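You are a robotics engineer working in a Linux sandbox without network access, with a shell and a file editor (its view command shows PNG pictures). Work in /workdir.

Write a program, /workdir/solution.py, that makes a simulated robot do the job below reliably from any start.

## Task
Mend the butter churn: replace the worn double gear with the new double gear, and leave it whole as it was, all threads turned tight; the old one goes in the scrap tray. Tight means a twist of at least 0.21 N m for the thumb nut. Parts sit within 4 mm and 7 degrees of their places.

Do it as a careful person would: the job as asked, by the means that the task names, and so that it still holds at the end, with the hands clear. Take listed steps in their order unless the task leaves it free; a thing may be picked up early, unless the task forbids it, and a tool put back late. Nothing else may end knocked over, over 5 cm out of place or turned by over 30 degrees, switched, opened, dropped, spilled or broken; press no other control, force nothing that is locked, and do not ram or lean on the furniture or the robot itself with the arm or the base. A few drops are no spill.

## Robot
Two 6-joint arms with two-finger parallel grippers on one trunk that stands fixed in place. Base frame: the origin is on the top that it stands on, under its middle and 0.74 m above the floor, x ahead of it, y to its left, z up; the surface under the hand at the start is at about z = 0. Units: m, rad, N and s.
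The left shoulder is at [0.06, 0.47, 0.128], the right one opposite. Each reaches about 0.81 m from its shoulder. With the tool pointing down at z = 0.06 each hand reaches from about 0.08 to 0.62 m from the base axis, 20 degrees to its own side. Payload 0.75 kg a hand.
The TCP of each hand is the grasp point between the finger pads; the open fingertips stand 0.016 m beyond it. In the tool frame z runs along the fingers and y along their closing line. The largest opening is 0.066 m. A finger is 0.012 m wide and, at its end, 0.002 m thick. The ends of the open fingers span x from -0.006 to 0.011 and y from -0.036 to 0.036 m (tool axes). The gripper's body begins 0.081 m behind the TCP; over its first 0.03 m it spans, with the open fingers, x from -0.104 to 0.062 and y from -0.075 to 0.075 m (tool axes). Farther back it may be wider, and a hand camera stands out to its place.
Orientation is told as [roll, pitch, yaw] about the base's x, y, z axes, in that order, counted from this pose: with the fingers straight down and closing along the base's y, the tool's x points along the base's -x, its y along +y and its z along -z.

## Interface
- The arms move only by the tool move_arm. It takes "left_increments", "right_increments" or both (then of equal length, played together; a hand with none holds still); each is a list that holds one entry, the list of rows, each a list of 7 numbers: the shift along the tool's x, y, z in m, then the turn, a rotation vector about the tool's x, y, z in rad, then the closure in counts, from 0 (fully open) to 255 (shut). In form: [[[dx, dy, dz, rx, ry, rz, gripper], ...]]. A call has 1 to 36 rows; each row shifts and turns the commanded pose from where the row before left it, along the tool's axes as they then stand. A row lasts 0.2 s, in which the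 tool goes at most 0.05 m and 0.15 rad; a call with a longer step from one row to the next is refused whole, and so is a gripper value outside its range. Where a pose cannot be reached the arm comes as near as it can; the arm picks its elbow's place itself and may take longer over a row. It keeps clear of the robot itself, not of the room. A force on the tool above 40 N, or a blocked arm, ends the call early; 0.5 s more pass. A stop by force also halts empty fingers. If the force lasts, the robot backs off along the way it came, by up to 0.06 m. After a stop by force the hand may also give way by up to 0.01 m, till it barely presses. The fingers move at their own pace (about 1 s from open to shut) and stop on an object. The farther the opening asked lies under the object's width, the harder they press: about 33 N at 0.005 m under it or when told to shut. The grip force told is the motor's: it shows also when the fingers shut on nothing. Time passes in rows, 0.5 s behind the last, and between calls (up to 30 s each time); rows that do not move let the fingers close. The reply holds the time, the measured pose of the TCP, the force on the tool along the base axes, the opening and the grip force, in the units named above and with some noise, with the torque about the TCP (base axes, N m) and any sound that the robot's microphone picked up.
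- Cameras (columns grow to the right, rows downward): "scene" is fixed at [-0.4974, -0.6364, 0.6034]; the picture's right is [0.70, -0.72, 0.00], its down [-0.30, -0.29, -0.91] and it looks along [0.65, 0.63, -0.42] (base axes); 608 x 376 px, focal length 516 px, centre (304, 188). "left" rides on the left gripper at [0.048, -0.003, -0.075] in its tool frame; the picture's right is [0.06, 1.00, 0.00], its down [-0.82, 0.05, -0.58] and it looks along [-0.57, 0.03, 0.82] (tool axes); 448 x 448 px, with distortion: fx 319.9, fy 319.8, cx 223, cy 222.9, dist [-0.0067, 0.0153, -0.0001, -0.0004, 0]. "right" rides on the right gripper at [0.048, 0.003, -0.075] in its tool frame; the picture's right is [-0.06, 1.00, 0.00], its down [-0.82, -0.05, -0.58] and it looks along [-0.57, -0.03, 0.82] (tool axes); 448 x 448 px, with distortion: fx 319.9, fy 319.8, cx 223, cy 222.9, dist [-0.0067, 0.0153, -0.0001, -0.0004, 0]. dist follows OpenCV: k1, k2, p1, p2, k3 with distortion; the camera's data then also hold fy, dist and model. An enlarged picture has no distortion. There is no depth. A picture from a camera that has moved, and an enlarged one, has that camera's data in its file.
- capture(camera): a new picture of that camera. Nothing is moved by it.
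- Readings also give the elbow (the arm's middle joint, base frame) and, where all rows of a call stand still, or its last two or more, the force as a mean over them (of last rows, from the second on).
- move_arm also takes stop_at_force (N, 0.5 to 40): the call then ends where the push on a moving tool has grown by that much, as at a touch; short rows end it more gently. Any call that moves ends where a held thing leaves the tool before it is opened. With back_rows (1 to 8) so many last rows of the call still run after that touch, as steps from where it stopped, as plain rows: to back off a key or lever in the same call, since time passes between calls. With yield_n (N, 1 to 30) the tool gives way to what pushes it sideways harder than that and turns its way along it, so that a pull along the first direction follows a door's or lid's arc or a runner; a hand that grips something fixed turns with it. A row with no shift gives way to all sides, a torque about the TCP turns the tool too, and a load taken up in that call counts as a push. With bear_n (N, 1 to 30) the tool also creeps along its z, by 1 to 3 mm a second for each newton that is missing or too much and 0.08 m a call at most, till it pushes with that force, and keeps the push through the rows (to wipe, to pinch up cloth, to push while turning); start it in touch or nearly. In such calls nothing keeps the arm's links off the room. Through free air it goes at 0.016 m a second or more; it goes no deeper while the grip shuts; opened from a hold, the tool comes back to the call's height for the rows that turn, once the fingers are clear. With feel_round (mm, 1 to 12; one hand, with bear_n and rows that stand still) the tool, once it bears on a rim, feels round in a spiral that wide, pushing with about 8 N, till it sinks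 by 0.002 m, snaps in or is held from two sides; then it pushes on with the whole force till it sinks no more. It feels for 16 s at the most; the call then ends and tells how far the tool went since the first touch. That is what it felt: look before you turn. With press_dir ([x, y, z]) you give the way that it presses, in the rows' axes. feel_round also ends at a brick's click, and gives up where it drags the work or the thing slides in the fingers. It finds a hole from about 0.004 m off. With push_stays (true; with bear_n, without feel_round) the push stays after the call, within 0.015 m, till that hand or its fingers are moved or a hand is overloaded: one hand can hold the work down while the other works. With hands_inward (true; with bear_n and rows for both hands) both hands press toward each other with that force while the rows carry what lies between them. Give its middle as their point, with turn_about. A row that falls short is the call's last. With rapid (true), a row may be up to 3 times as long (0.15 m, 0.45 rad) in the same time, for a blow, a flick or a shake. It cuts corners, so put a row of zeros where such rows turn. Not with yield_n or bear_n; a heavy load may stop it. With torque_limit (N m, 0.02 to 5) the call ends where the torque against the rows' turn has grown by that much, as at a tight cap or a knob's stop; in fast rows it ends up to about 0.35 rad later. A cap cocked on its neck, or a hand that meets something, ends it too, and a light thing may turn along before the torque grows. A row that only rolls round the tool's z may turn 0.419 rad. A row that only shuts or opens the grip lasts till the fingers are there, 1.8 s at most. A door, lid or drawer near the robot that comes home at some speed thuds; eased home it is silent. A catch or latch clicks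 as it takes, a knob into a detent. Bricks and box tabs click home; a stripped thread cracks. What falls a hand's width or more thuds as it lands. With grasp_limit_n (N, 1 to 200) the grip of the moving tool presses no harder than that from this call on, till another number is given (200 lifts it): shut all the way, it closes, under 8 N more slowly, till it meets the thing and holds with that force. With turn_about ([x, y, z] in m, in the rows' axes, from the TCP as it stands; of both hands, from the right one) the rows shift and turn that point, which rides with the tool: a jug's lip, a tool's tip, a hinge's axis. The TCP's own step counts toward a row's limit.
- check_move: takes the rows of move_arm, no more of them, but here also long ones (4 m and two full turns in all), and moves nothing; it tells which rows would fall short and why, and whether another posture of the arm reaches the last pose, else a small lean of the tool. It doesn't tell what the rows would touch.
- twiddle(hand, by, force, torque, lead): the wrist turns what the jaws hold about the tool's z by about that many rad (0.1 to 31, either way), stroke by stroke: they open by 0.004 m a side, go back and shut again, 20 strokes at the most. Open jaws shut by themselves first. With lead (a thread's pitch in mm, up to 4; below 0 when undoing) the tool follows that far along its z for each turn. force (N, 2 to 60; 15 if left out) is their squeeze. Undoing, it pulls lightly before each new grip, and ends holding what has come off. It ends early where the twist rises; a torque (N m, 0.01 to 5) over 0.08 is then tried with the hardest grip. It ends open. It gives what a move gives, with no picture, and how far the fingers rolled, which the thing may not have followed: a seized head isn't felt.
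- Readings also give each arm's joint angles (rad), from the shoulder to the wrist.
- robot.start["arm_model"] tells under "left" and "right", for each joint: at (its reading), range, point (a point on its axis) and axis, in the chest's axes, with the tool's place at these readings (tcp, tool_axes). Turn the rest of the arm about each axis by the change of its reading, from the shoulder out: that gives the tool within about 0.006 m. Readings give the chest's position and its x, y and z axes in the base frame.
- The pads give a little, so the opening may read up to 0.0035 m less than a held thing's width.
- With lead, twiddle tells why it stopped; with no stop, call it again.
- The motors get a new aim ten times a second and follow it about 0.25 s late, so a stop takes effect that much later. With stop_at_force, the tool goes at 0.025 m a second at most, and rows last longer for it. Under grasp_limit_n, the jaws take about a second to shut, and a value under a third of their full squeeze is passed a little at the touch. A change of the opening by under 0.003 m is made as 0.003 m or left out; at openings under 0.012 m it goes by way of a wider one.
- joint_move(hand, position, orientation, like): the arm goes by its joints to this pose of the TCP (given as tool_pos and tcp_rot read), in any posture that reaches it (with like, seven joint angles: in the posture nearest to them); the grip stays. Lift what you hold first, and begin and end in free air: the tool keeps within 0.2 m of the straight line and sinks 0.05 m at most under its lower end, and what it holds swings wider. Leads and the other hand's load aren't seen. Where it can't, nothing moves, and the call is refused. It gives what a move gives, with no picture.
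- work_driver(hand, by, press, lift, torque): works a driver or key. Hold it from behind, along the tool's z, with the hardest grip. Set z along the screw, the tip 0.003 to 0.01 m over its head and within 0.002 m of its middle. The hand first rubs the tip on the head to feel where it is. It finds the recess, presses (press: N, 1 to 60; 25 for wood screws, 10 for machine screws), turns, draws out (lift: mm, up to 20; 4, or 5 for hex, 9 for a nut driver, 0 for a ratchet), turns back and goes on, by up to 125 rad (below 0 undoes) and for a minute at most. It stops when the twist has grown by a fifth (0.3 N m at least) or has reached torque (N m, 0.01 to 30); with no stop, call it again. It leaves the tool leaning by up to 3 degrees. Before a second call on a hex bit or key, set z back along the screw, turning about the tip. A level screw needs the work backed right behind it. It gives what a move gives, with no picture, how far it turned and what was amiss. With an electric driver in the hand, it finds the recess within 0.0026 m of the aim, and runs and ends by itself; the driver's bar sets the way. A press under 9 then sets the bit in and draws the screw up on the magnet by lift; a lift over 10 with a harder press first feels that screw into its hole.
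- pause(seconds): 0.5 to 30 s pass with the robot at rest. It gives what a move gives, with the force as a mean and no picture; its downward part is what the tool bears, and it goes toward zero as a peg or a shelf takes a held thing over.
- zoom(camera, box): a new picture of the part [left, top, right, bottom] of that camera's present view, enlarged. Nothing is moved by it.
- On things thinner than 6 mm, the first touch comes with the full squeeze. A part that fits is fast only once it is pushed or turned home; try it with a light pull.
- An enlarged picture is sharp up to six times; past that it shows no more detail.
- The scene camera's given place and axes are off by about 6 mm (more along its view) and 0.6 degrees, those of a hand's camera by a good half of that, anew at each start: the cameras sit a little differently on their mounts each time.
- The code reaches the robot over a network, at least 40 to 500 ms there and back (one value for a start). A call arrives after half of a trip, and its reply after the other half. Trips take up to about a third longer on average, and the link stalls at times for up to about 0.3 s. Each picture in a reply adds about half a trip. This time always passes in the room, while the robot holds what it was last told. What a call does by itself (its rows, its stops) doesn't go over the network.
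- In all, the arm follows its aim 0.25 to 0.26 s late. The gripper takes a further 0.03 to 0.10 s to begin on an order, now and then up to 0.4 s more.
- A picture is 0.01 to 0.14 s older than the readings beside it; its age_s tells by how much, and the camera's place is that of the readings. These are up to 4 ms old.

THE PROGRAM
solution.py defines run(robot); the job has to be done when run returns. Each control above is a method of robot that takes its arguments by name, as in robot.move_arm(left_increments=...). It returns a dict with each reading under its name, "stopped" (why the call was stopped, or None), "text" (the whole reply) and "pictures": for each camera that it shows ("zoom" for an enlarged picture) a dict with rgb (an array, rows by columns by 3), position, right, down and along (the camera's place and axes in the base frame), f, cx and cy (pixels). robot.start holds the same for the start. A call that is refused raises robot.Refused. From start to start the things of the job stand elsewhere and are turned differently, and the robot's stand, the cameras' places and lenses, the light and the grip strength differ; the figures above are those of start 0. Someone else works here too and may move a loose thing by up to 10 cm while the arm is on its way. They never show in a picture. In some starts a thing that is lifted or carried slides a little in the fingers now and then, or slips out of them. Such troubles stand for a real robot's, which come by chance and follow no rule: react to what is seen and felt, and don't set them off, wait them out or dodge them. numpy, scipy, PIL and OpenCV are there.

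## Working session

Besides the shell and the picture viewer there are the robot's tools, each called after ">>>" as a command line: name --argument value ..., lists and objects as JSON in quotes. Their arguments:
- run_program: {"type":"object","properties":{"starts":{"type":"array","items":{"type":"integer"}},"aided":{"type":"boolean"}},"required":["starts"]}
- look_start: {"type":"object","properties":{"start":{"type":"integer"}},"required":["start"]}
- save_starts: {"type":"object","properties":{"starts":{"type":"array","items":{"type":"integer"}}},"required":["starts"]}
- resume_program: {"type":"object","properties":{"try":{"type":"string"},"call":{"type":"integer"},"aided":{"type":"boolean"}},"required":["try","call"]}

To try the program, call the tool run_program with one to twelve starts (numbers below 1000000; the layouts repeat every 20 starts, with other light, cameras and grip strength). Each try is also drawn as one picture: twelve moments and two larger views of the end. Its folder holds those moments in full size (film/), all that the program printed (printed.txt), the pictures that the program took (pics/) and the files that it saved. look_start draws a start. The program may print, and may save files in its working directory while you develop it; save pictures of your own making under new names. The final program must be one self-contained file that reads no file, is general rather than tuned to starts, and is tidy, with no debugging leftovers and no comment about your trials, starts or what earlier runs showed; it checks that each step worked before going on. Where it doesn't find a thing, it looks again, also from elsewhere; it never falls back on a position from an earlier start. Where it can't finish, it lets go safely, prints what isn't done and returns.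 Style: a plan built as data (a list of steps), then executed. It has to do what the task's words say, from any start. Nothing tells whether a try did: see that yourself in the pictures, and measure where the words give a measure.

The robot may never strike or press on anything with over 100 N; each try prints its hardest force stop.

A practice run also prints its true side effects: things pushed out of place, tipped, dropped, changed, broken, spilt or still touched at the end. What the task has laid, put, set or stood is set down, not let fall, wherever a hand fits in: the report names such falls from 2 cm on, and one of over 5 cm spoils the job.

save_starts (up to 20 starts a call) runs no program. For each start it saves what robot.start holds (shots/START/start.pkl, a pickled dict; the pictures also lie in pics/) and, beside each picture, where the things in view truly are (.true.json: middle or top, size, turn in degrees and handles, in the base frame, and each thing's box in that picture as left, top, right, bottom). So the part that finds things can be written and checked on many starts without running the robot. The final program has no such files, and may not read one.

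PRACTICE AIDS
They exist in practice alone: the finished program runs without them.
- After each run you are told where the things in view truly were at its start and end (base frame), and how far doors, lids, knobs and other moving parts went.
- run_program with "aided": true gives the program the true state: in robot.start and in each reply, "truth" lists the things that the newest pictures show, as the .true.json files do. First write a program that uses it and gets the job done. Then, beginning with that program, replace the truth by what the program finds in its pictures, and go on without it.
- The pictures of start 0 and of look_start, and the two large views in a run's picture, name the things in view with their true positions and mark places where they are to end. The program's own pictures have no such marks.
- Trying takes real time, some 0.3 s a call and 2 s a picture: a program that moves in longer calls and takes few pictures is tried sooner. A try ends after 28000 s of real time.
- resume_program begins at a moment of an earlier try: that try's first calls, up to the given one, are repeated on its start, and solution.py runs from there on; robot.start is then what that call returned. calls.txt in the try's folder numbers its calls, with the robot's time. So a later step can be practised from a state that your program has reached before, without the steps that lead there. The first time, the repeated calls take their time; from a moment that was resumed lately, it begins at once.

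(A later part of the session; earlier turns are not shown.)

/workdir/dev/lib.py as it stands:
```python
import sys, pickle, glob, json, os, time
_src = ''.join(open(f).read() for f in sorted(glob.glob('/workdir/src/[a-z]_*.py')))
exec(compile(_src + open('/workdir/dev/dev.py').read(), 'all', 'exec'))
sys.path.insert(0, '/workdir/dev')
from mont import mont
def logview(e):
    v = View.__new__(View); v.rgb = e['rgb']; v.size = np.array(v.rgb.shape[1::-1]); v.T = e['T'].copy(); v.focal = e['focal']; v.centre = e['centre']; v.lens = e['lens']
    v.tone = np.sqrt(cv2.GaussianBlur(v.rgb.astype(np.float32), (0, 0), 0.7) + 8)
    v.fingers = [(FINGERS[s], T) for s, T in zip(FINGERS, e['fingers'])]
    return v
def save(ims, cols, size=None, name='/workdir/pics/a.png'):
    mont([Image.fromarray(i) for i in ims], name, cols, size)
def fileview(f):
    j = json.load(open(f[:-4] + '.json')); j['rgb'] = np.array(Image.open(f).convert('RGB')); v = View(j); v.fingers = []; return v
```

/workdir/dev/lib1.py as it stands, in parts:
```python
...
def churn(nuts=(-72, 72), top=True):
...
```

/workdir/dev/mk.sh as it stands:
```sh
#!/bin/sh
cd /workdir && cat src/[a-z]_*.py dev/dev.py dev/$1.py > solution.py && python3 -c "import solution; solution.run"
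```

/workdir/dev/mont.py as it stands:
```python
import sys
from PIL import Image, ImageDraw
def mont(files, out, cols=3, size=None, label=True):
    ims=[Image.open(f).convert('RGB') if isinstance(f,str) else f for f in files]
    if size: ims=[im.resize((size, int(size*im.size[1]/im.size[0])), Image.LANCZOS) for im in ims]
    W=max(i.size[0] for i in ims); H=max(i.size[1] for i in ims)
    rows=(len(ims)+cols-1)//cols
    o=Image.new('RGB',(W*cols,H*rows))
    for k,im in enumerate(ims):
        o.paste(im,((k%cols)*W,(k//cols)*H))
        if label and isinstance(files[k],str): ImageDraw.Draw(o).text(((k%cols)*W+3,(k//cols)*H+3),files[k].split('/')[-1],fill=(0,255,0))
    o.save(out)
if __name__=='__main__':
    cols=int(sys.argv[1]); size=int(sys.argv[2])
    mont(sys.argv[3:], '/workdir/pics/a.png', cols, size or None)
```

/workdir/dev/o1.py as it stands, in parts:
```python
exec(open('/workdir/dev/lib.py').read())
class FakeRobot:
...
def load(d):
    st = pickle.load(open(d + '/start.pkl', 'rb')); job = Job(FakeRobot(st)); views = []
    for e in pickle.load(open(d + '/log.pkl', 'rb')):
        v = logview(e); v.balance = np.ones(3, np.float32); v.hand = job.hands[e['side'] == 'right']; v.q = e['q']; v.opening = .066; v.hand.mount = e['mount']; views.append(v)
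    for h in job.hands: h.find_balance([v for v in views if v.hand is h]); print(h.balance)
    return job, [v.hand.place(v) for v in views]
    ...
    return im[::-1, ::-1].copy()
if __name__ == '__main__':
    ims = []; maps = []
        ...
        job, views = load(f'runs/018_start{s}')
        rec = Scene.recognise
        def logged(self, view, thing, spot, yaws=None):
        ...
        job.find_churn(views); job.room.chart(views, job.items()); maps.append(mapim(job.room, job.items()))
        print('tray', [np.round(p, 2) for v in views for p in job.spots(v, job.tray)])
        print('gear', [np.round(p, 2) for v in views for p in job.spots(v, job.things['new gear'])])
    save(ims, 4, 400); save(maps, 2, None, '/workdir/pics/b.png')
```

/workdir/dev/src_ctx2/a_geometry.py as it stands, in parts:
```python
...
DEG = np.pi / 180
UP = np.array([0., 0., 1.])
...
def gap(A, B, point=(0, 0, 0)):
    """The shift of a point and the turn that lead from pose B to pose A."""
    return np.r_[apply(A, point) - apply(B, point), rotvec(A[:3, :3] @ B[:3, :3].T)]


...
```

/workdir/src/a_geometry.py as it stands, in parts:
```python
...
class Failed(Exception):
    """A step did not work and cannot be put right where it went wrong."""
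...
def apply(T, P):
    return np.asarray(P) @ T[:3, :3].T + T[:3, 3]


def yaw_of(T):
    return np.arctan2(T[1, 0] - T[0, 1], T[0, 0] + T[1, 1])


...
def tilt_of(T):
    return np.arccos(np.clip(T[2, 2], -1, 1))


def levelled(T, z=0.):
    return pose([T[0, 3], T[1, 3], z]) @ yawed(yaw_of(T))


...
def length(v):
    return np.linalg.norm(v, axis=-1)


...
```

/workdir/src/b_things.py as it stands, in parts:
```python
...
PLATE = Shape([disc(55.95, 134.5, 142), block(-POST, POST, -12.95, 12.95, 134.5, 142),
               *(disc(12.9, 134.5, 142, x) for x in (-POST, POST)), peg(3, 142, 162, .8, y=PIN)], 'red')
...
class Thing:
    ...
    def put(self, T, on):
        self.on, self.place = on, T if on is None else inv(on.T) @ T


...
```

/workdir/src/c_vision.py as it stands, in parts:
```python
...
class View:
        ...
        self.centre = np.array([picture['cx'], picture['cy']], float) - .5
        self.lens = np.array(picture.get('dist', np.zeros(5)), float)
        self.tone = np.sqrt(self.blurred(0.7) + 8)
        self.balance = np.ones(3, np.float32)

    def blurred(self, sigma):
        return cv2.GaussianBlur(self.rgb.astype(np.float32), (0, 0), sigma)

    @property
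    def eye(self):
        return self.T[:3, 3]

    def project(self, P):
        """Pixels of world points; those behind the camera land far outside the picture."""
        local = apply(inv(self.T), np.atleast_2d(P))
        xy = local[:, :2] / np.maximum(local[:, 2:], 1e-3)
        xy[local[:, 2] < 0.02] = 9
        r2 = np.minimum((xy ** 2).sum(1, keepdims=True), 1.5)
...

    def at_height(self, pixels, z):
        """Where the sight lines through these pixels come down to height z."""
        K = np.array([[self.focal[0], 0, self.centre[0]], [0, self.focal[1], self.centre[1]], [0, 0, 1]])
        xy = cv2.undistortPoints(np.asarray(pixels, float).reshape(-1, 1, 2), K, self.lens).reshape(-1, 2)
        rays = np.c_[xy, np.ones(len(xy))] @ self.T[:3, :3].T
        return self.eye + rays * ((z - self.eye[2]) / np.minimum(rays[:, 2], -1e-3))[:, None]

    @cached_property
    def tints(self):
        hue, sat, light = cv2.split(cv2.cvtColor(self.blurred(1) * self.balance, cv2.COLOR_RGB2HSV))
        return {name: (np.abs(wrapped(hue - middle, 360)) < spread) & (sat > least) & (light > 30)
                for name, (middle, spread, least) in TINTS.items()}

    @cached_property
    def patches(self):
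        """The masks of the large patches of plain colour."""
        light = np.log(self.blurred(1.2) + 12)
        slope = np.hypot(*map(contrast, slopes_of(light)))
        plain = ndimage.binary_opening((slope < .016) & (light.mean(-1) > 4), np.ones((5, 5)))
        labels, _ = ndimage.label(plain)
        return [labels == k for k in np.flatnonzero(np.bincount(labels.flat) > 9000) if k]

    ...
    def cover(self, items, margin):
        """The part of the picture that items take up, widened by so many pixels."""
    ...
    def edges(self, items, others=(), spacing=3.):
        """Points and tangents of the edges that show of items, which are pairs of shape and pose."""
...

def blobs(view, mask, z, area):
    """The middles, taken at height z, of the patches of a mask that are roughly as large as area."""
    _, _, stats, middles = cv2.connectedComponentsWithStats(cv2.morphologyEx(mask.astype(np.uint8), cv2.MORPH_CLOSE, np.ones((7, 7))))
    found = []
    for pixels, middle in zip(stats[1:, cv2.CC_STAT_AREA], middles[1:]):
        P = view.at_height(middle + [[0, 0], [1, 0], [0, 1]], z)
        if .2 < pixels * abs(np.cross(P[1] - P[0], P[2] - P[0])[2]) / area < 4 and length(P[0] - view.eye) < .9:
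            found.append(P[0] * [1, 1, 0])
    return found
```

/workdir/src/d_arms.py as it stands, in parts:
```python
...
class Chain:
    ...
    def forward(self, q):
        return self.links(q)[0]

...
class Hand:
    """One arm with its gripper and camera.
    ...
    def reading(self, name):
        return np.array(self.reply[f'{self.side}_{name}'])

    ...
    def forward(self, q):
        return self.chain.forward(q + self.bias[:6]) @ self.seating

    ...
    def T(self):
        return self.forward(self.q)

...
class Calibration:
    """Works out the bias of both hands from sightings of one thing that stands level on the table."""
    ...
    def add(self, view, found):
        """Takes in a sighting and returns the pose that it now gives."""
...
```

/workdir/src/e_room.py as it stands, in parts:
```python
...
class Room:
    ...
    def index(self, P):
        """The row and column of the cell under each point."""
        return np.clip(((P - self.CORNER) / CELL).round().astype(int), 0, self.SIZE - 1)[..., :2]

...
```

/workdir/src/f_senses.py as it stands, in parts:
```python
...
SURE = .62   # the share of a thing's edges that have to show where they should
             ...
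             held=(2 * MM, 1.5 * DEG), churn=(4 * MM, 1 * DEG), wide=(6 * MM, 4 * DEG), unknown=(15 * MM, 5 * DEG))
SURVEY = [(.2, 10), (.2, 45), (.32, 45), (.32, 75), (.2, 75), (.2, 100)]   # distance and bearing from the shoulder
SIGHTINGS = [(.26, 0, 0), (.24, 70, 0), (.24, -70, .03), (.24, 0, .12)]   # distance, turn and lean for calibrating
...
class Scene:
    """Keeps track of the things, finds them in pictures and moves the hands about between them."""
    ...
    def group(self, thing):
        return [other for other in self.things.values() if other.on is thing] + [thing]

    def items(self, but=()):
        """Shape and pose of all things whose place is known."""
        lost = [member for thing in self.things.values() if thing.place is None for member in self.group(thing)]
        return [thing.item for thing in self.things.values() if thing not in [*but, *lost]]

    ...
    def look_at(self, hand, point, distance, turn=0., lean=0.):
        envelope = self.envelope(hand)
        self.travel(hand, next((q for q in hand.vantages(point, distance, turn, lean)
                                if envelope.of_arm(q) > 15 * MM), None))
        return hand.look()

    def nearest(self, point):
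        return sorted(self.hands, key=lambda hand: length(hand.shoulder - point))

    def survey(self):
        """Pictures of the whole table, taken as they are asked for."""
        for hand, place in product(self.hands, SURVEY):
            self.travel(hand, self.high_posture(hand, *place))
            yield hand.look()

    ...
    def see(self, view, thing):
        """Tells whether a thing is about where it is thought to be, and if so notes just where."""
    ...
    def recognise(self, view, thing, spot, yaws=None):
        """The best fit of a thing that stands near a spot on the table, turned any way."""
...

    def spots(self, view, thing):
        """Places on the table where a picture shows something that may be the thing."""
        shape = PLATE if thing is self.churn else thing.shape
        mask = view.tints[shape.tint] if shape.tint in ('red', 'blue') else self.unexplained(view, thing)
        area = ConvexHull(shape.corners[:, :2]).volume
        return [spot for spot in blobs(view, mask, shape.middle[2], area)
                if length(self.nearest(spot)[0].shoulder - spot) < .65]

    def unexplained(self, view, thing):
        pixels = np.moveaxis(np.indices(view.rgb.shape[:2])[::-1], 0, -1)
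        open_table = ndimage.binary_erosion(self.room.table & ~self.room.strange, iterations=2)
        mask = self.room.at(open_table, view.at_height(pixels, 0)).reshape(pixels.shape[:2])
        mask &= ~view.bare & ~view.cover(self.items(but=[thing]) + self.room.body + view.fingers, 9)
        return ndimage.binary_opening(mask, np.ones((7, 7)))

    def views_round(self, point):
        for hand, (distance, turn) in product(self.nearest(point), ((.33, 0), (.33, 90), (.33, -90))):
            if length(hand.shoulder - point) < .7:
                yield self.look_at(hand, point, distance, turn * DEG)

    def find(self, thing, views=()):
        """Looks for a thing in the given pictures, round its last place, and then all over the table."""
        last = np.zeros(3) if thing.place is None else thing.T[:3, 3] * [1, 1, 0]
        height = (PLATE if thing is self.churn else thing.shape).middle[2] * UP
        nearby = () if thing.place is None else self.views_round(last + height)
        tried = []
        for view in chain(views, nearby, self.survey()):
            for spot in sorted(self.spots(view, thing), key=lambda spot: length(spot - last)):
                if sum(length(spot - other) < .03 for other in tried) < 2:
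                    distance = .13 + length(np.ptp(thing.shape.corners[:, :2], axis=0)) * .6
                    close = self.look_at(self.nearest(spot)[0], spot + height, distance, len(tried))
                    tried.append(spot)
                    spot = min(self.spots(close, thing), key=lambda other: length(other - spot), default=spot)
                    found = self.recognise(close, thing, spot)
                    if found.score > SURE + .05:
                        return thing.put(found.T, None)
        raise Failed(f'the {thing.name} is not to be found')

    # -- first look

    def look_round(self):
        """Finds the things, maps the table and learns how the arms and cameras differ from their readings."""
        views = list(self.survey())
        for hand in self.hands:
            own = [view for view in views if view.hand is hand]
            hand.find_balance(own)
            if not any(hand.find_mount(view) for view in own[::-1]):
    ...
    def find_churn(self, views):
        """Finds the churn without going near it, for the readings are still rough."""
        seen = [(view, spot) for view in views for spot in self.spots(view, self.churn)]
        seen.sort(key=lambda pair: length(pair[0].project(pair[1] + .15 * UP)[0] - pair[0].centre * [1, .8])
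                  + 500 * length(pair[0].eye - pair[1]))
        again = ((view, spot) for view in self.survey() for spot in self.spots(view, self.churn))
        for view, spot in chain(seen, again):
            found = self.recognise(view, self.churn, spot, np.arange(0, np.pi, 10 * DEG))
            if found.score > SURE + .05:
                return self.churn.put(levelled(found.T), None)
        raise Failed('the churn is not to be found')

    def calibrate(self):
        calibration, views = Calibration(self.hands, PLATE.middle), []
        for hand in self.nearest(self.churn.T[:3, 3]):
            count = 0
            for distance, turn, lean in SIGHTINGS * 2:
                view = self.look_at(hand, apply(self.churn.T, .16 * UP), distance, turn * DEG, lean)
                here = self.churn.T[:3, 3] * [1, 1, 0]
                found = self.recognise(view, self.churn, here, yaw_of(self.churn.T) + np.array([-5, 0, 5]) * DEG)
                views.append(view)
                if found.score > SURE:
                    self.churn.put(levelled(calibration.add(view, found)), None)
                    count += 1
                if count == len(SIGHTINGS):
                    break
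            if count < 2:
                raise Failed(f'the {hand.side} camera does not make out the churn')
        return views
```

View /workdir/pics/b.png

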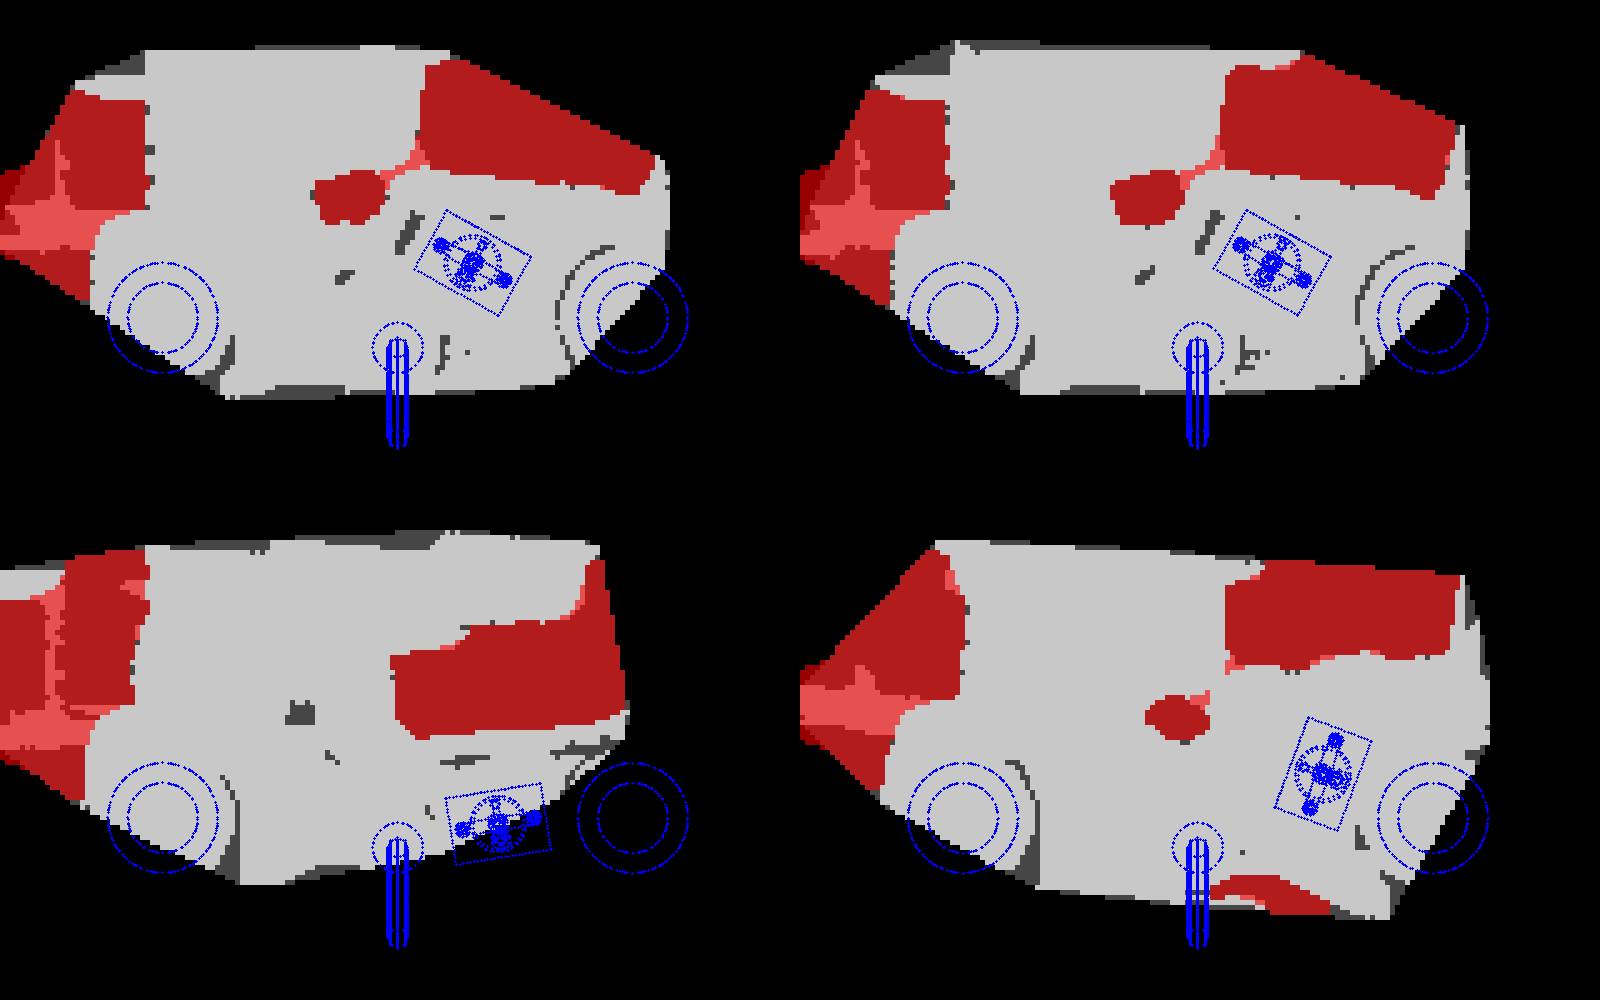

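```bash
cd /workdir && python3 - <<'EOF'
p='src/c_vision.py'; s=open(p).read()
i=s.index('def blobs(')
s=s[:i]+'''def blobs(view, mask, around, z, area):
    """The patches of a mask that are roughly as large as area, each as a doubt and the spot under its middle.

    The patches are taken to lie at height z. The doubt is least for one of that very size that is ringed by around.
    """
    labels, count = ndimage.label(ndimage.binary_closing(mask, np.ones((7, 7))))
    found = []
    for patch in (labels == k for k in 1 + np.flatnonzero(np.bincount(labels.flat)[1:] > 60)):
        P = view.at_height(np.argwhere(patch).mean(0)[::-1] + [[0, 0], [1, 0], [0, 1]], z)
        size = patch.sum() * length(np.cross(P[1] - P[0], P[2] - P[0])) / area
        if .2 < size < 6:
            inner = np.pad(ndimage.binary_fill_holes(patch), 8)
            ring = ndimage.binary_dilation(inner, iterations=8) & ~ndimage.binary_dilation(inner, iterations=4)
            doubt = abs(np.log(size)) + 4 * (1 - np.pad(around, 8)[ring].mean()) + 3 * length(P[0] - view.eye)
            found.append((doubt, P[0] * [1, 1, 0]))
    return found
'''
open(p,'w').write(s)
p='src/f_senses.py'; s=open(p).read()
i=s.index('    def spots(self'); j=s.index('    def unexplained')
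s=s[:i]+'''    def spots(self, views, thing):
        """Places on the table where pictures show what may be the thing, each with its picture, the likeliest first."""
        shape, found = PLATE if thing is self.churn else thing.shape, []
        for view in views:
            if shape.tint in ('red', 'blue'):
                mask, around = view.tints[shape.tint], ~view.cover(view.fingers, 2)
            else:
                mask, around = self.unexplained(view, thing), view.bare
            for doubt, spot in blobs(view, mask, around, shape.middle[2], ConvexHull(shape.corners[:, :2]).volume):
                if length(self.nearest(spot)[0].shoulder - spot) < .65:
                    found.append((doubt, spot, view))
        return [entry[1:] for entry in sorted(found, key=lambda entry: entry[0])]

'''+s[j:]
i=s.index('    def find(self'); j=s.index('    # -- first look')
s=s[:i]+'''    def find(self, thing, views=()):
        """Looks for a thing in the given pictures, round its last place, and then all over the table."""
        height = (PLATE if thing is self.churn else thing.shape).middle[2] * UP
        nearby = () if thing.place is None else self.views_round(thing.T[:3, 3] * [1, 1, 0] + height)
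        distance = .13 + .6 * length(np.ptp(thing.shape.corners[:, :2], axis=0))
        tried = []
        for batch in chain([views], ([view] for view in chain(nearby, self.survey()))):
            for spot, _ in self.spots(batch, thing)[:4]:
                visits = sum(length(spot - other) < .03 for other in tried)
                if visits < 2:
                    tried.append(spot)
                    view = self.look_at(self.nearest(spot)[0], spot + height, distance, visits * 80 * DEG)
                    closer = [other for other, _ in self.spots([view], thing) if length(other - spot) < .05]
                    found = self.recognise(view, thing, closer[0] if closer else spot)
                    if found.score > SURE + .05:
                        return thing.put(found.T, None)
        raise Failed(f'the {thing.name} is not to be found')

'''+s[j:]
i=s.index('        seen = [(view, spot)'); j=s.index('            found = self.recognise(view, self.churn, spot, np')
s=s[:i]+'''        again = (entry for view in self.survey() for entry in self.spots([view], self.churn))
        for spot, view in chain(self.spots(views, self.churn), again):
'''+s[j:]
s=s.replace("SURVEY = [(.2, 10), (.2, 45), (.32, 45), (.32, 75), (.2, 75), (.2, 100)]","SURVEY = [(.16, 10), (.2, 45), (.32, 50), (.32, 80), (.16, 75), (.18, 115)]")
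open(p,'w').write(s)

p='src/c_vision.py'; s=open(p).read()
s=s.replace('''    @property
    def bare(self):''','''    @cached_property
    def bare(self):''')
s=s.replace("labels, count = ndimage.label","labels, _ = ndimage.label")
open(p,'w').write(s)
EOF
cat > dev/dev.py <<'EOF'


# ================================================================ DEV
import pickle, time, os, sys, traceback
from PIL import Image
np.set_printoptions(precision=2, suppress=True, linewidth=200)
LOG, MOVES, DEV = [], [], dict(step='', job=None)
def dump(): pickle.dump(LOG, open('log.pkl', 'wb')); pickle.dump(MOVES, open('moves.pkl', 'wb'))
def notes(r): return [l for l in r['text'].split('\n') if not l.startswith(('left_', 'right_', 'chest', 'clock', 'truth')) and 'joints allow' not in l]
def truth(r, name): return [x for x in r.get('truth', []) if x['name'] == name]
def mmdeg(d): return np.r_[d[:3] * 1e3, np.degrees(d[3:])]
def caller(k=2):
    f = sys._getframe(k); names = []
    while f and len(names) < 3 and f.f_code.co_name not in ('carry_out', 'run2'):
        if not f.f_code.co_name.startswith(('_', '<')) and f.f_code.co_name not in ('follow',): names.append(f.f_code.co_name)
        f = f.f_back
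    return '<'.join(names)
_send = Hand.send
def _logged(self, rows, **how):
    e = dict(side=self.side, q0=self.q.copy(), aim=self.aim.copy(), sag=self.sag.copy(), rows=np.array(rows), how=how, bias=self.bias.copy(), who=caller(), step=DEV['step'])
    ok = _send(self, rows, **how); r = self.reply
    e.update(q=self.q.copy(), ok=ok, t=r['clock'], F=self.reading('contact_force'), M=self.reading('moment'), w=self.opening); MOVES.append(e)
    miss = mmdeg(gap(self.T, DEV.pop('goal'))) if 'goal' in DEV else ''
    n = ' | '.join(x[:110] for x in notes(r) if not x.startswith('stops so far')).replace('the force on the tool changed by as much as was asked; the commanded pose now lie', 'F')
    print('    %s #%d t%.0f %s p' % (self.side[0], self.robot._n, r['clock'], e['who']), self.T[:3, 3] * 1e3, 'r%.2f' % self.q[5], 'miss', miss, 'F', e['F'], 'Mz %.2f w%.1f' % (e['M'][2], self.opening * 1e3), n)
    return ok
Hand.send = _logged
_follow = Hand.follow
def _f(self, path, *a, **k):
    DEV['goal'] = self.forward(path[-1]); return _follow(self, path, *a, **k)
Hand.follow = _f
def state(job):
    nm = lambda on: None if on is None else getattr(on, 'name', None) or on.side
    return dict(hands=[{k: copy(getattr(h, k)) for k in ('bias', 'mount', 'balance', 'aim', 'sag', 'closure', 'q', 'opening')} for h in job.hands],
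                things={n: (nm(t.on), copy(t.place)) for n, t in job.things.items()}, room={k: getattr(job.room, k).copy() for k in ('bare', 'table', 'strange')}, busy=nm(job.busy))
def restore(job, s, pose_too=False):
    by = lambda n: None if n is None else job.things.get(n) or job.hands[n == 'right']
    for h, d in zip(job.hands, s['hands']):
        for k, v in d.items():
            if pose_too or k not in ('q', 'opening'): setattr(h, k, copy(v))
    for n, (on, place) in s['things'].items():
        job.things[n].on, job.things[n].place = by(on), copy(place)
    for k, v in s.get('room', {}).items(): setattr(job.room, k, v.copy())
    job.busy = by(s['busy'])
_look = Hand.look
def _l(self):
    v = _look(self); v.no = len(LOG); s = state(DEV['job']); s.pop('room')
    LOG.append(dict(tag=DEV['step'], who=caller(), side=self.side, rgb=v.rgb, T=v.T, focal=v.focal, centre=v.centre, lens=v.lens, fingers=[T for _, T in v.fingers], q=v.q, state=s, fits=[], call=self.robot._n))
    return v
Hand.look = _l
_see = Scene.see
def _s(self, view, thing):
    before = thing.T.copy(); DEV['fits'] = []; ok = _see(self, view, thing)
    print('  see[%d]' % view.no, thing.name, ok, ' '.join('%.2f/%d' % (m.score, m.count) for m in DEV['fits']), 'change', mmdeg(gap(thing.T, before, PLATE.middle if thing is self.churn else (0, 0, 0))),
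          *(('place', mmdeg(gap(thing.place, getattr(thing, 'seat', np.eye(4))))) if thing.on is self.churn else ('tilt %.1f z %.1f' % (tilt_of(thing.T) / DEG, thing.T[2, 3] * 1e3),)))
    LOG[view.no]['fits'].append((thing.name, thing.T.copy(), ok)); return ok
Scene.see = _s
_match, _search = match, search
def match(*a, **k):
    m = _match(*a, **k)
    if not DEV.get('in'): DEV.setdefault('fits', []).append(m)
    return m
def search(*a, **k):
    DEV['in'] = True; m = _search(*a, **k); DEV['in'] = False; DEV.setdefault('fits', []).append(m); return m
_rec = Scene.recognise
def _r(self, view, thing, spot, yaws=None):
    DEV['fits'] = []; f = _rec(self, view, thing, spot, yaws)
    print('  recognise[%d]' % view.no, thing.name, spot * 1e3, ' '.join('%.2f/%d' % (m.score, m.count) for m in DEV['fits']), f.T[:3, 3] * 1e3, 'yaw %.1f tilt %.1f' % (yaw_of(f.T) / DEG, tilt_of(f.T) / DEG))
    LOG[view.no]['fits'].append((thing.name, f.T.copy(), f.score > SURE)); return f
Scene.recognise = _r
def draw(view, items, others=(), scale=1):
    im = cv2.resize(view.rgb, None, fx=scale, fy=scale, interpolation=cv2.INTER_CUBIC)
    for k, it in enumerate(items):
        P, _ = view.edges([it], [x for j, x in enumerate(items) if j != k] + list(others), 3.0)
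        for u, v in (view.project(P) + .5) * scale - .5:
            cv2.circle(im, (int(round(u * 16)), int(round(v * 16))), 8, [(0, 255, 0), (0, 255, 255), (255, 0, 255), (0, 0, 255), (255, 255, 0)][k % 5], -1, cv2.LINE_AA, 4)
    return im
_Job_init = Job.__init__
def _ji(self, robot):
    _Job_init(self, robot); DEV['job'] = self
    if RESUME:
        restore(self, pickle.load(open(RESUME, 'rb')))
Job.__init__ = _ji
_carry = carry_out
def carry_out(job, *step):
    DEV['step'] = ' '.join(step); t = time.time(); c = time.process_time(); n = job.hands[0].robot._n
    pickle.dump(state(job), open('state_%04d.pkl' % n, 'wb'))
    print('==', DEV['step'], 'from call', n)
    ok = _carry(job, *step); print('   done', ok, 'real %.0f cpu %.0f' % (time.time() - t, time.process_time() - c))
    if step[0] == 'look_round': print('bias', *[np.r_[np.degrees(h.bias[:6]), mmdeg(h.bias[6:])] for h in job.hands], *[(n, t.T[:3, 3] * 1e3, round(yaw_of(t.T) / DEG)) for n, t in job.things.items() if t.on is None and t.place is not None], sep='\n   ')
    pickle.dump(state(job), open('state_%04d.pkl' % job.hands[0].robot._n, 'wb')); dump(); return ok
RESUME = None
_run = run
class Tee:
    def __init__(s, f): s.f = f
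    def write(s, x): s.f.write(x); s.f.flush()
    def flush(s): pass
def run(robot):
    sys.stdout = Tee(open('out.txt', 'w'))
    if RESUME: robot.start = dict(robot.start, pictures=pickle.load(open(os.path.dirname(RESUME) + '/start.pkl', 'rb'))['pictures'])
    pickle.dump(dict(robot.start), open('start.pkl', 'wb'))
    try: _run(robot)
    except Exception: traceback.print_exc(file=sys.stdout); raise
    finally:
        dump(); sys.stdout = sys.__stdout__
        print(''.join(l for l in open('out.txt') if not l.startswith((' ', '==', 'bias')))[-900:])
EOF
echo "PLAN = PLAN[:1]" > dev/p1.py; sh dev/mk.sh p1; sed -i "s/for v in views for p in job.spots(v, job.tray)/for p, _ in job.spots(views, job.tray)/; s/for v in views for p in job.spots(v, job.things\['new gear'\])/for p, _ in job.spots(views, job.things['new gear'])[:6]/; s/rec = Scene.recognise/rec = _rec/" dev/o1.py; python3 dev/o1.py | sed 's/array//g'
```

```text
[1.   0.96 1.04]
[0.67 1.11 1.64]
  rec right 8 [ 0.17 -0.16  0.  ] 0.84 834 [ 169.93 -149.36   -3.21] -118.83224512086595 1.1259342443020277 1.5s
tray [([0.3, 0.1, 0. ]), ([0.31, 0.11, 0.  ]), ([0.29, 0.09, 0.  ]), ([0.31, 0.12, 0.  ]), ([0.3 , 0.11, 0.  ])]
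gear [([0.15, 0.12, 0.  ]), ([0.15, 0.13, 0.  ]), ([0.13, 0.08, 0.  ]), ([0.13, 0.08, 0.  ]), ([0.15, 0.12, 0.  ]), ([ 0.16, -0.29,  0.  ])]
[1.   0.98 1.02]
[1.   0.97 1.04]
  rec right 8 [ 0.17 -0.17  0.  ] 0.82 816 [ 170.49 -148.32   -3.17] -118.99219549570428 1.0718259964904426 1.3s
tray [([0.3, 0.1, 0. ]), ([0.31, 0.11, 0.  ]), ([0.29, 0.09, 0.  ]), ([0.31, 0.12, 0.  ]), ([0.26, 0.1 , 0.  ]), ([0.29, 0.11, 0.  ])]
gear [([0.15, 0.13, 0.  ]), ([0.15, 0.13, 0.  ]), ([0.13, 0.08, 0.  ]), ([0.13, 0.08, 0.  ]), ([0.15, 0.12, 0.  ]), ([ 0.25, -0.2 ,  0.  ])]
[0.96 0.99 1.05]
[0.93 0.99 1.08]
  rec left 0 [0.31 0.57 0.  ] 0.35 361 [296.74 578.31  -5.47] -177.18370251526855 10.28873994072265 1.3s
  rec left 4 [ 0.09 -0.12  0.  ] 0.86 565 [ 103.8  -156.94  -25.15] -80.81513875653188 5.0223982520237636 1.2s
tray [([0.26, 0.23, 0.  ]), ([0.25, 0.23, 0.  ]), ([0.28, 0.23, 0.  ]), ([0.23, 0.15, 0.  ]), ([0.29, 0.21, 0.  ]), ([0.23, 0.14, 0.  ])]
gear [([0.17, 0.15, 0.  ]), ([0.18, 0.14, 0.  ]), ([0.19, 0.13, 0.  ]), ([0.14, 0.06, 0.  ]), ([0.07, 0.08, 0.  ]), ([0.33, 0.5 , 0.  ])]
[1.01 0.97 1.03]
[1.01 0.97 1.03]
  rec right 8 [ 0.15 -0.25  0.  ] 0.83 996 [ 147.67 -250.03   -4.95] -20.5894495549975 4.054813883326094 1.5s
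tray [([0.23, 0.07, 0.  ]), ([0.26, 0.02, 0.  ]), ([0.24, 0.08, 0.  ]), ([0.2 , 0.07, 0.  ]), ([0.28, 0.  , 0.  ]), ([0.25, 0.05, 0.  ])]
gear [([0.09, 0.11, 0.  ]), ([0.09, 0.11, 0.  ]), ([0.13, 0.03, 0.  ]), ([0.09, 0.1 , 0.  ]), ([0.14, 0.04, 0.  ]), ([-0.07,  0.03,  0.  ])]
```

```bash
cd /workdir && python3 - <<'EOF'
p='src/f_senses.py'; s=open(p).read()
i=s.index('    def calibrate(self)')
s=s[:i]+'''    def calibrate(self):
        """Lets each hand look at the churn from several sides, and returns the pictures."""
        calibration, views = Calibration(self.hands, PLATE.middle), []
        for hand in self.nearest(self.churn.T[:3, 3]):
            count = 0
            for distance, turn, lean in SIGHTINGS * 2:
                view = self.look_at(hand, apply(self.churn.T, .16 * UP), distance, turn * DEG, lean)
                views.append(view)
                here, yaws = self.churn.T[:3, 3] * [1, 1, 0], yaw_of(self.churn.T) + np.array([-6, 0, 6]) * DEG
                spots = [here] + [spot for spot, _ in self.spots([view], self.churn) if length(spot - here) < .12]
                fits = (self.recognise(view, self.churn, spot, yaws) for spot in spots)
                found = next((fit for fit in fits if fit.score > SURE + .05), None)
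                if found:
                    self.churn.put(levelled(calibration.add(view, found)), None)
                    count += 1
                if count == len(SIGHTINGS):
                    break
            if count < 2:
                raise Failed(f'the {hand.side} camera does not make out the churn')
        return views
'''
open(p,'w').write(s)
EOF
sh dev/mk.sh p1
```

```text
(no output)
```

>>> run_program --starts '[5,8]' --aided true

```text
start 5: the program ran to its end; ended at 85 s after 46 calls; force stops 0; side effects: none; picture: runs/019_start5/film.png
truly, at the start (base frame, m): churn frame middle [0.053, -0.173, 0.096], turned -82.0 degrees; churn jar middle [0.053, -0.173, 0.078], turned -82.0 degrees; churn paddle middle [0.053, -0.173, 0.094], turned -82.0 degrees; gear plate middle [0.053, -0.173, 0.148], turned -82.0 degrees; new double gear middle [0.15, 0.097, 0.011], turned 165.0 degrees; crank gear middle [0.053, -0.173, 0.183], turned -82.0 degrees; gear bridge middle [0.053, -0.173, 0.16], turned -82.0 degrees; crank collar middle [0.053, -0.173, 0.183], turned -82.0 degrees; churn crank middle [0.057, -0.172, 0.208], turned -82.0 degrees; crank cap middle [0.053, -0.173, 0.211], turned -82.0 degrees; thumb nut middle [0.042, -0.101, 0.186], turned -82.0 degrees; thumb nut middle [0.063, -0.244, 0.186], turned -82.0 degrees; worn double gear middle [0.021, -0.177, 0.153], turned -82.0 degrees; leaflet middle [0.297, -0.26, 0.133], turned -85.0 degrees; window gable middle [0.32, 0.575, 0.073], turned 90.0 degrees; door gable middle [0.38, 0.575, 0.073], turned 90.0 degrees
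truly, at the end (base frame, m): churn frame middle [0.053, -0.173, 0.096], turned -82.0 degrees; churn jar middle [0.053, -0.173, 0.078], turned -82.0 degrees; churn paddle middle [0.053, -0.173, 0.094], turned -82.0 degrees; gear plate middle [0.053, -0.173, 0.148], turned -82.0 degrees; new double gear middle [0.15, 0.097, 0.011], turned 165.0 degrees; crank gear middle [0.053, -0.173, 0.183], turned -82.0 degrees; gear bridge middle [0.053, -0.173, 0.16], turned -82.0 degrees; crank collar middle [0.053, -0.173, 0.183], turned -82.0 degrees; churn crank middle [0.057, -0.172, 0.208], turned -82.0 degrees; crank cap middle [0.053, -0.173, 0.211], turned -82.0 degrees; thumb nut middle [0.042, -0.101, 0.186], turned -82.0 degrees; thumb nut middle [0.063, -0.244, 0.186], turned -82.0 degrees; worn double gear middle [0.021, -0.177, 0.153], turned -82.0 degrees; scrap tray middle [0.252, 0.194, 0.011], turned 82.0 degrees; leaflet middle [0.297, -0.26, 0.133], turned -85.0 degrees

start 8: the program ran to its end; ended at 114 s after 56 calls; force stops 0; side effects: none; picture: runs/019_start8/film.png
truly, at the start (base frame, m): churn frame middle [0.182, -0.007, 0.096], turned -48.0 degrees; churn jar middle [0.182, -0.007, 0.078], turned -48.0 degrees; churn paddle middle [0.182, -0.007, 0.094], turned -48.0 degrees; gear plate middle [0.182, -0.007, 0.148], turned -48.0 degrees; new double gear middle [0.36, 0.127, 0.011], turned -111.0 degrees; crank gear middle [0.182, -0.007, 0.183], turned -48.0 degrees; gear bridge middle [0.182, -0.007, 0.16], turned -48.0 degrees; crank collar middle [0.182, -0.007, 0.183], turned -48.0 degrees; churn crank middle [0.185, -0.004, 0.208], turned -48.0 degrees; crank cap middle [0.182, -0.007, 0.211], turned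 -48.0 degrees; thumb nut middle [0.133, 0.046, 0.186], turned -48.0 degrees; thumb nut middle [0.23, -0.061, 0.186], turned -48.0 degrees; worn double gear middle [0.157, -0.029, 0.153], turned -48.0 degrees; churn scrap top [0.056, 0.25, 0.004], turned -73.0 degrees; leaflet middle [0.478, -0.194, 0.133], turned -82.0 degrees; scrap tray middle [0.056, 0.25, 0.011], turned -73.0 degrees
truly, at the end (base frame, m): churn frame middle [0.182, -0.007, 0.096], turned -48.0 degrees; churn jar middle [0.182, -0.007, 0.078], turned -48.0 degrees; churn paddle middle [0.182, -0.007, 0.094], turned -48.0 degrees; gear plate middle [0.182, -0.007, 0.148], turned -48.0 degrees; new double gear middle [0.36, 0.127, 0.011], turned -111.0 degrees; crank gear middle [0.182, -0.007, 0.183], turned -48.0 degrees; gear bridge middle [0.182, -0.007, 0.16], turned -48.0 degrees; crank collar middle [0.182, -0.007, 0.183], turned -48.0 degrees; churn crank middle [0.185, -0.004, 0.208], turned -48.0 degrees; crank cap middle [0.182, -0.007, 0.211], turned -48.0 degrees; thumb nut middle [0.133, 0.046, 0.186], turned -48.0 degrees; worn double gear middle [0.157, -0.029, 0.153], turned -48.0 degrees; churn scrap top [0.056, 0.25, 0.004], turned -73.0 degrees; scrap tray middle [0.056, 0.25, 0.011], turned -73.0 degrees; leaflet middle [0.478, -0.194, 0.133], turned -82.0 degrees; window gable middle [0.32, 0.575, 0.073], turned 90.0 degrees
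```

```bash
cd /workdir && cat > dev/v.py <<'EOF'
"""usage: v.py rundir cols size idx... : montage of logged views with fits drawn (idx may be a:b)"""
exec(open('/workdir/dev/lib.py').read())
def loadrun(d):
    class FakeRobot:
        class Refused(Exception): pass
        _n = 0
    r = FakeRobot(); r.start = pickle.load(open(d + '/start.pkl', 'rb'))
    return Job(r), pickle.load(open(d + '/log.pkl', 'rb'))
def getview(job, L, k):
    e = L[k]; restore(job, e['state'], True); v = logview(e); v.hand = job.hands[e['side'] == 'right']; v.q = e['q']; v.opening = v.hand.opening; v.balance = v.hand.balance; v.no = 0
    if not LOG: LOG.append(dict(fits=[]))
    return v
def mapim(room, items=()):
    im = np.zeros(room.bare.shape + (3,), np.uint8); im[room.table] = 70; im[room.bare] = 200; im[room.strange] = (im[room.strange] * .4 + [150, 0, 0]).astype(np.uint8)
    im = cv2.resize(im, None, fx=5, fy=5, interpolation=cv2.INTER_NEAREST)
    for shape, T in list(items) + room.body:
        for p in apply(T, shape.dots): cv2.circle(im, tuple(int(x) for x in ((p - room.CORNER) / CELL * 5 + 2)[[1, 0]]), 1, (0, 0, 255), -1)
    return im[::-1, ::-1].copy()
if __name__ == '__main__':
    job, L = loadrun(sys.argv[1]); ims = []
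    idx = [k for a in sys.argv[4:] for k in (range(*map(int, a.split(':'))) if ':' in a else [int(a)]) if k < len(L)]
    for k in idx:
        v = getview(job, L, k); items = []
        for name, T, ok in L[k]['fits']:
            t = job.things[name]; t.put(T, t.on)
        seen = {m.name: m for name, T, ok in L[k]['fits'] for m in job.group(job.things[name])}
        sc = 2 if int(sys.argv[3]) > 448 else 1
        im = draw(v, [m.item for m in seen.values()] + (job.room.body if os.environ.get('BODY') else []), v.fingers, sc) if not os.environ.get('RAW') else v.rgb.copy()
        cv2.putText(im, '%d %s' % (k, L[k]['tag']), (4, 20 * sc), 0, .6 * sc, (255, 255, 0), 2); ims.append(im)
    save(ims, int(sys.argv[2]), int(sys.argv[3]))
EOF
grep -v '^    [lr] #' runs/019_start5/out.txt | cut -c1-200; grep -v '^    [lr] #' runs/019_start8/out.txt | cut -c1-200; BODY=1 python3 dev/v.py runs/019_start8 6 320 2:4 8:30
```

```text
== look_round from call 1
  recognise[3] churn [  88.91 -118.09    0.  ] 0.66/306 0.73/602 0.86/689 [  92.13 -148.74  -29.25] yaw -81.0 tilt 4.9
  recognise[12] churn [  92.13 -148.74    0.  ] 0.24/289 0.38/361 0.26/251 [  80.39 -201.25  -18.26] yaw -81.4 tilt 8.2
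  recognise[12] churn [  64.04 -207.19    0.  ] 0.57/521 0.91/861 0.62/599 [  44.56 -196.69    1.87] yaw -81.3 tilt 3.1
  recognise[13] churn [  63.3  -174.15    0.  ] 0.78/768 0.91/1129 0.73/1003 [  62.77 -174.22   -0.41] yaw -81.7 tilt 0.1
  recognise[14] churn [  62.78 -173.7     0.  ] 0.87/737 0.88/1189 0.77/921 [  63.46 -175.04   -0.46] yaw -82.2 tilt 0.3
  recognise[15] churn [  62.92 -172.71    0.  ] 0.74/601 0.90/967 0.73/762 [  63.53 -173.82    0.28] yaw -81.7 tilt 0.3
  recognise[16] churn [  63.06 -173.77    0.  ] 0.82/555 0.87/883 0.66/681 [  90.83 -151.27  -15.85] yaw -80.6 tilt 5.0
  recognise[17] churn [  60.03 -172.62    0.  ] 0.83/641 0.87/1084 0.71/842 [  61.15 -171.69   -0.12] yaw -81.2 tilt 0.5
  recognise[18] churn [  58.   -173.29    0.  ] 0.84/616 0.89/1030 0.67/877 [  54.98 -176.02    0.74] yaw -80.8 tilt 0.3
  recognise[19] churn [  61.52 -174.84    0.  ] 0.84/599 0.90/953 0.69/747 [  61.48 -174.22   -0.42] yaw -81.4 tilt 0.2
  recognise[20] scrap tray [258.99 196.14   0.  ] 0.96/246 [260.21 191.15  -1.33] yaw 82.6 tilt 1.3
  recognise[21] new gear [158.99  99.     0.  ] 0.90/370 [159.68  94.35   1.99] yaw 21.7 tilt 0.3
   done True real 99 cpu 15
bias
   [-0.88 -0.77 -0.2   3.71 -2.18  0.58  0.71 -0.11  0.1   0.26  0.07 -0.01]
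   [ 0.26 -0.09  0.14 -1.75 -2.72 -0.2   0.38 -0.06  0.11 -0.07  0.04 -0.  ]
   ('churn', array([  60.88, -174.74,    0.  ]), -81)
   ('new gear', array([159.68,  94.35,   1.99]), 22)
   ('scrap tray', array([260.21, 191.15,  -1.33]), 83)
== look_round from call 1
  recognise[9] churn [174.92  -7.58   0.  ] 0.65/371 0.70/648 0.79/843 [174.33   6.08  -1.07] yaw -50.2 tilt 1.6
  recognise[12] churn [174.33   6.08   0.  ] 0.83/639 0.88/1009 0.66/778 [200.48  17.74  -5.37] yaw -47.1 tilt 3.5
  recognise[13] churn [185.76 -10.76   0.  ] 0.83/728 0.88/1146 0.70/883 [184.66  -9.27  -0.08] yaw -48.0 tilt 0.4
  recognise[14] churn [186.74 -10.9    0.  ] 0.87/685 0.91/1100 0.71/980 [185.25 -11.43   0.05] yaw -48.0 tilt 0.4
  recognise[15] churn [186.83 -12.37   0.  ] 0.81/572 0.89/927 0.68/749 [187.85 -12.02   0.48] yaw -48.3 tilt 0.3
  recognise[16] churn [187.04 -11.15   0.  ] 0.69/608 0.78/983 0.68/783 [172.5    6.11  -2.03] yaw -49.9 tilt 1.7
  recognise[17] churn [180.57 -12.83   0.  ] 0.73/632 0.79/936 0.62/752 [178.44 -11.73   2.1 ] yaw -49.0 tilt 0.3
  recognise[18] churn [185.35 -11.3    0.  ] 0.74/675 0.77/1061 0.63/771 [186.05 -11.69  -0.86] yaw -48.7 tilt 0.1
  recognise[19] churn [185.68 -10.86   0.  ] 0.79/543 0.78/929 0.70/706 [186.48  -8.84   0.76] yaw -49.2 tilt 0.3
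  recognise[20] scrap tray [ 60.23 258.02   0.  ] 0.48/121 [ 59.78 260.52  -6.39] yaw 106.3 tilt 0.2
  recognise[21] scrap tray [ 56.66 251.13   0.  ] 0.62/181 [ 61.53 260.08  -4.52] yaw 105.9 tilt 1.4
  recognise[24] scrap tray [ 59.86 253.11   0.  ] 0.84/138 [ 58.72 261.63  -0.76] yaw 106.2 tilt 0.3
  recognise[25] new gear [357.83 127.08   0.  ] 0.89/352 [365.3  120.38   0.73] yaw -4.1 tilt 0.4
   done True real 123 cpu 16
bias
   [ 0.27 -0.26 -0.06  2.   -2.58 -0.74  0.43  0.25  0.07  0.17  0.13  0.01]
   [-0.46 -0.18 -0.32 -1.74  1.56 -2.27  0.5   0.01 -0.2  -0.17  0.16 -0.04]
   ('churn', array([183.9 , -10.09,   0.  ]), -49)
   ('new gear', array([365.3 , 120.38,   0.73]), -4)
   ('scrap tray', array([ 58.72, 261.63,  -0.76]), 106)
```

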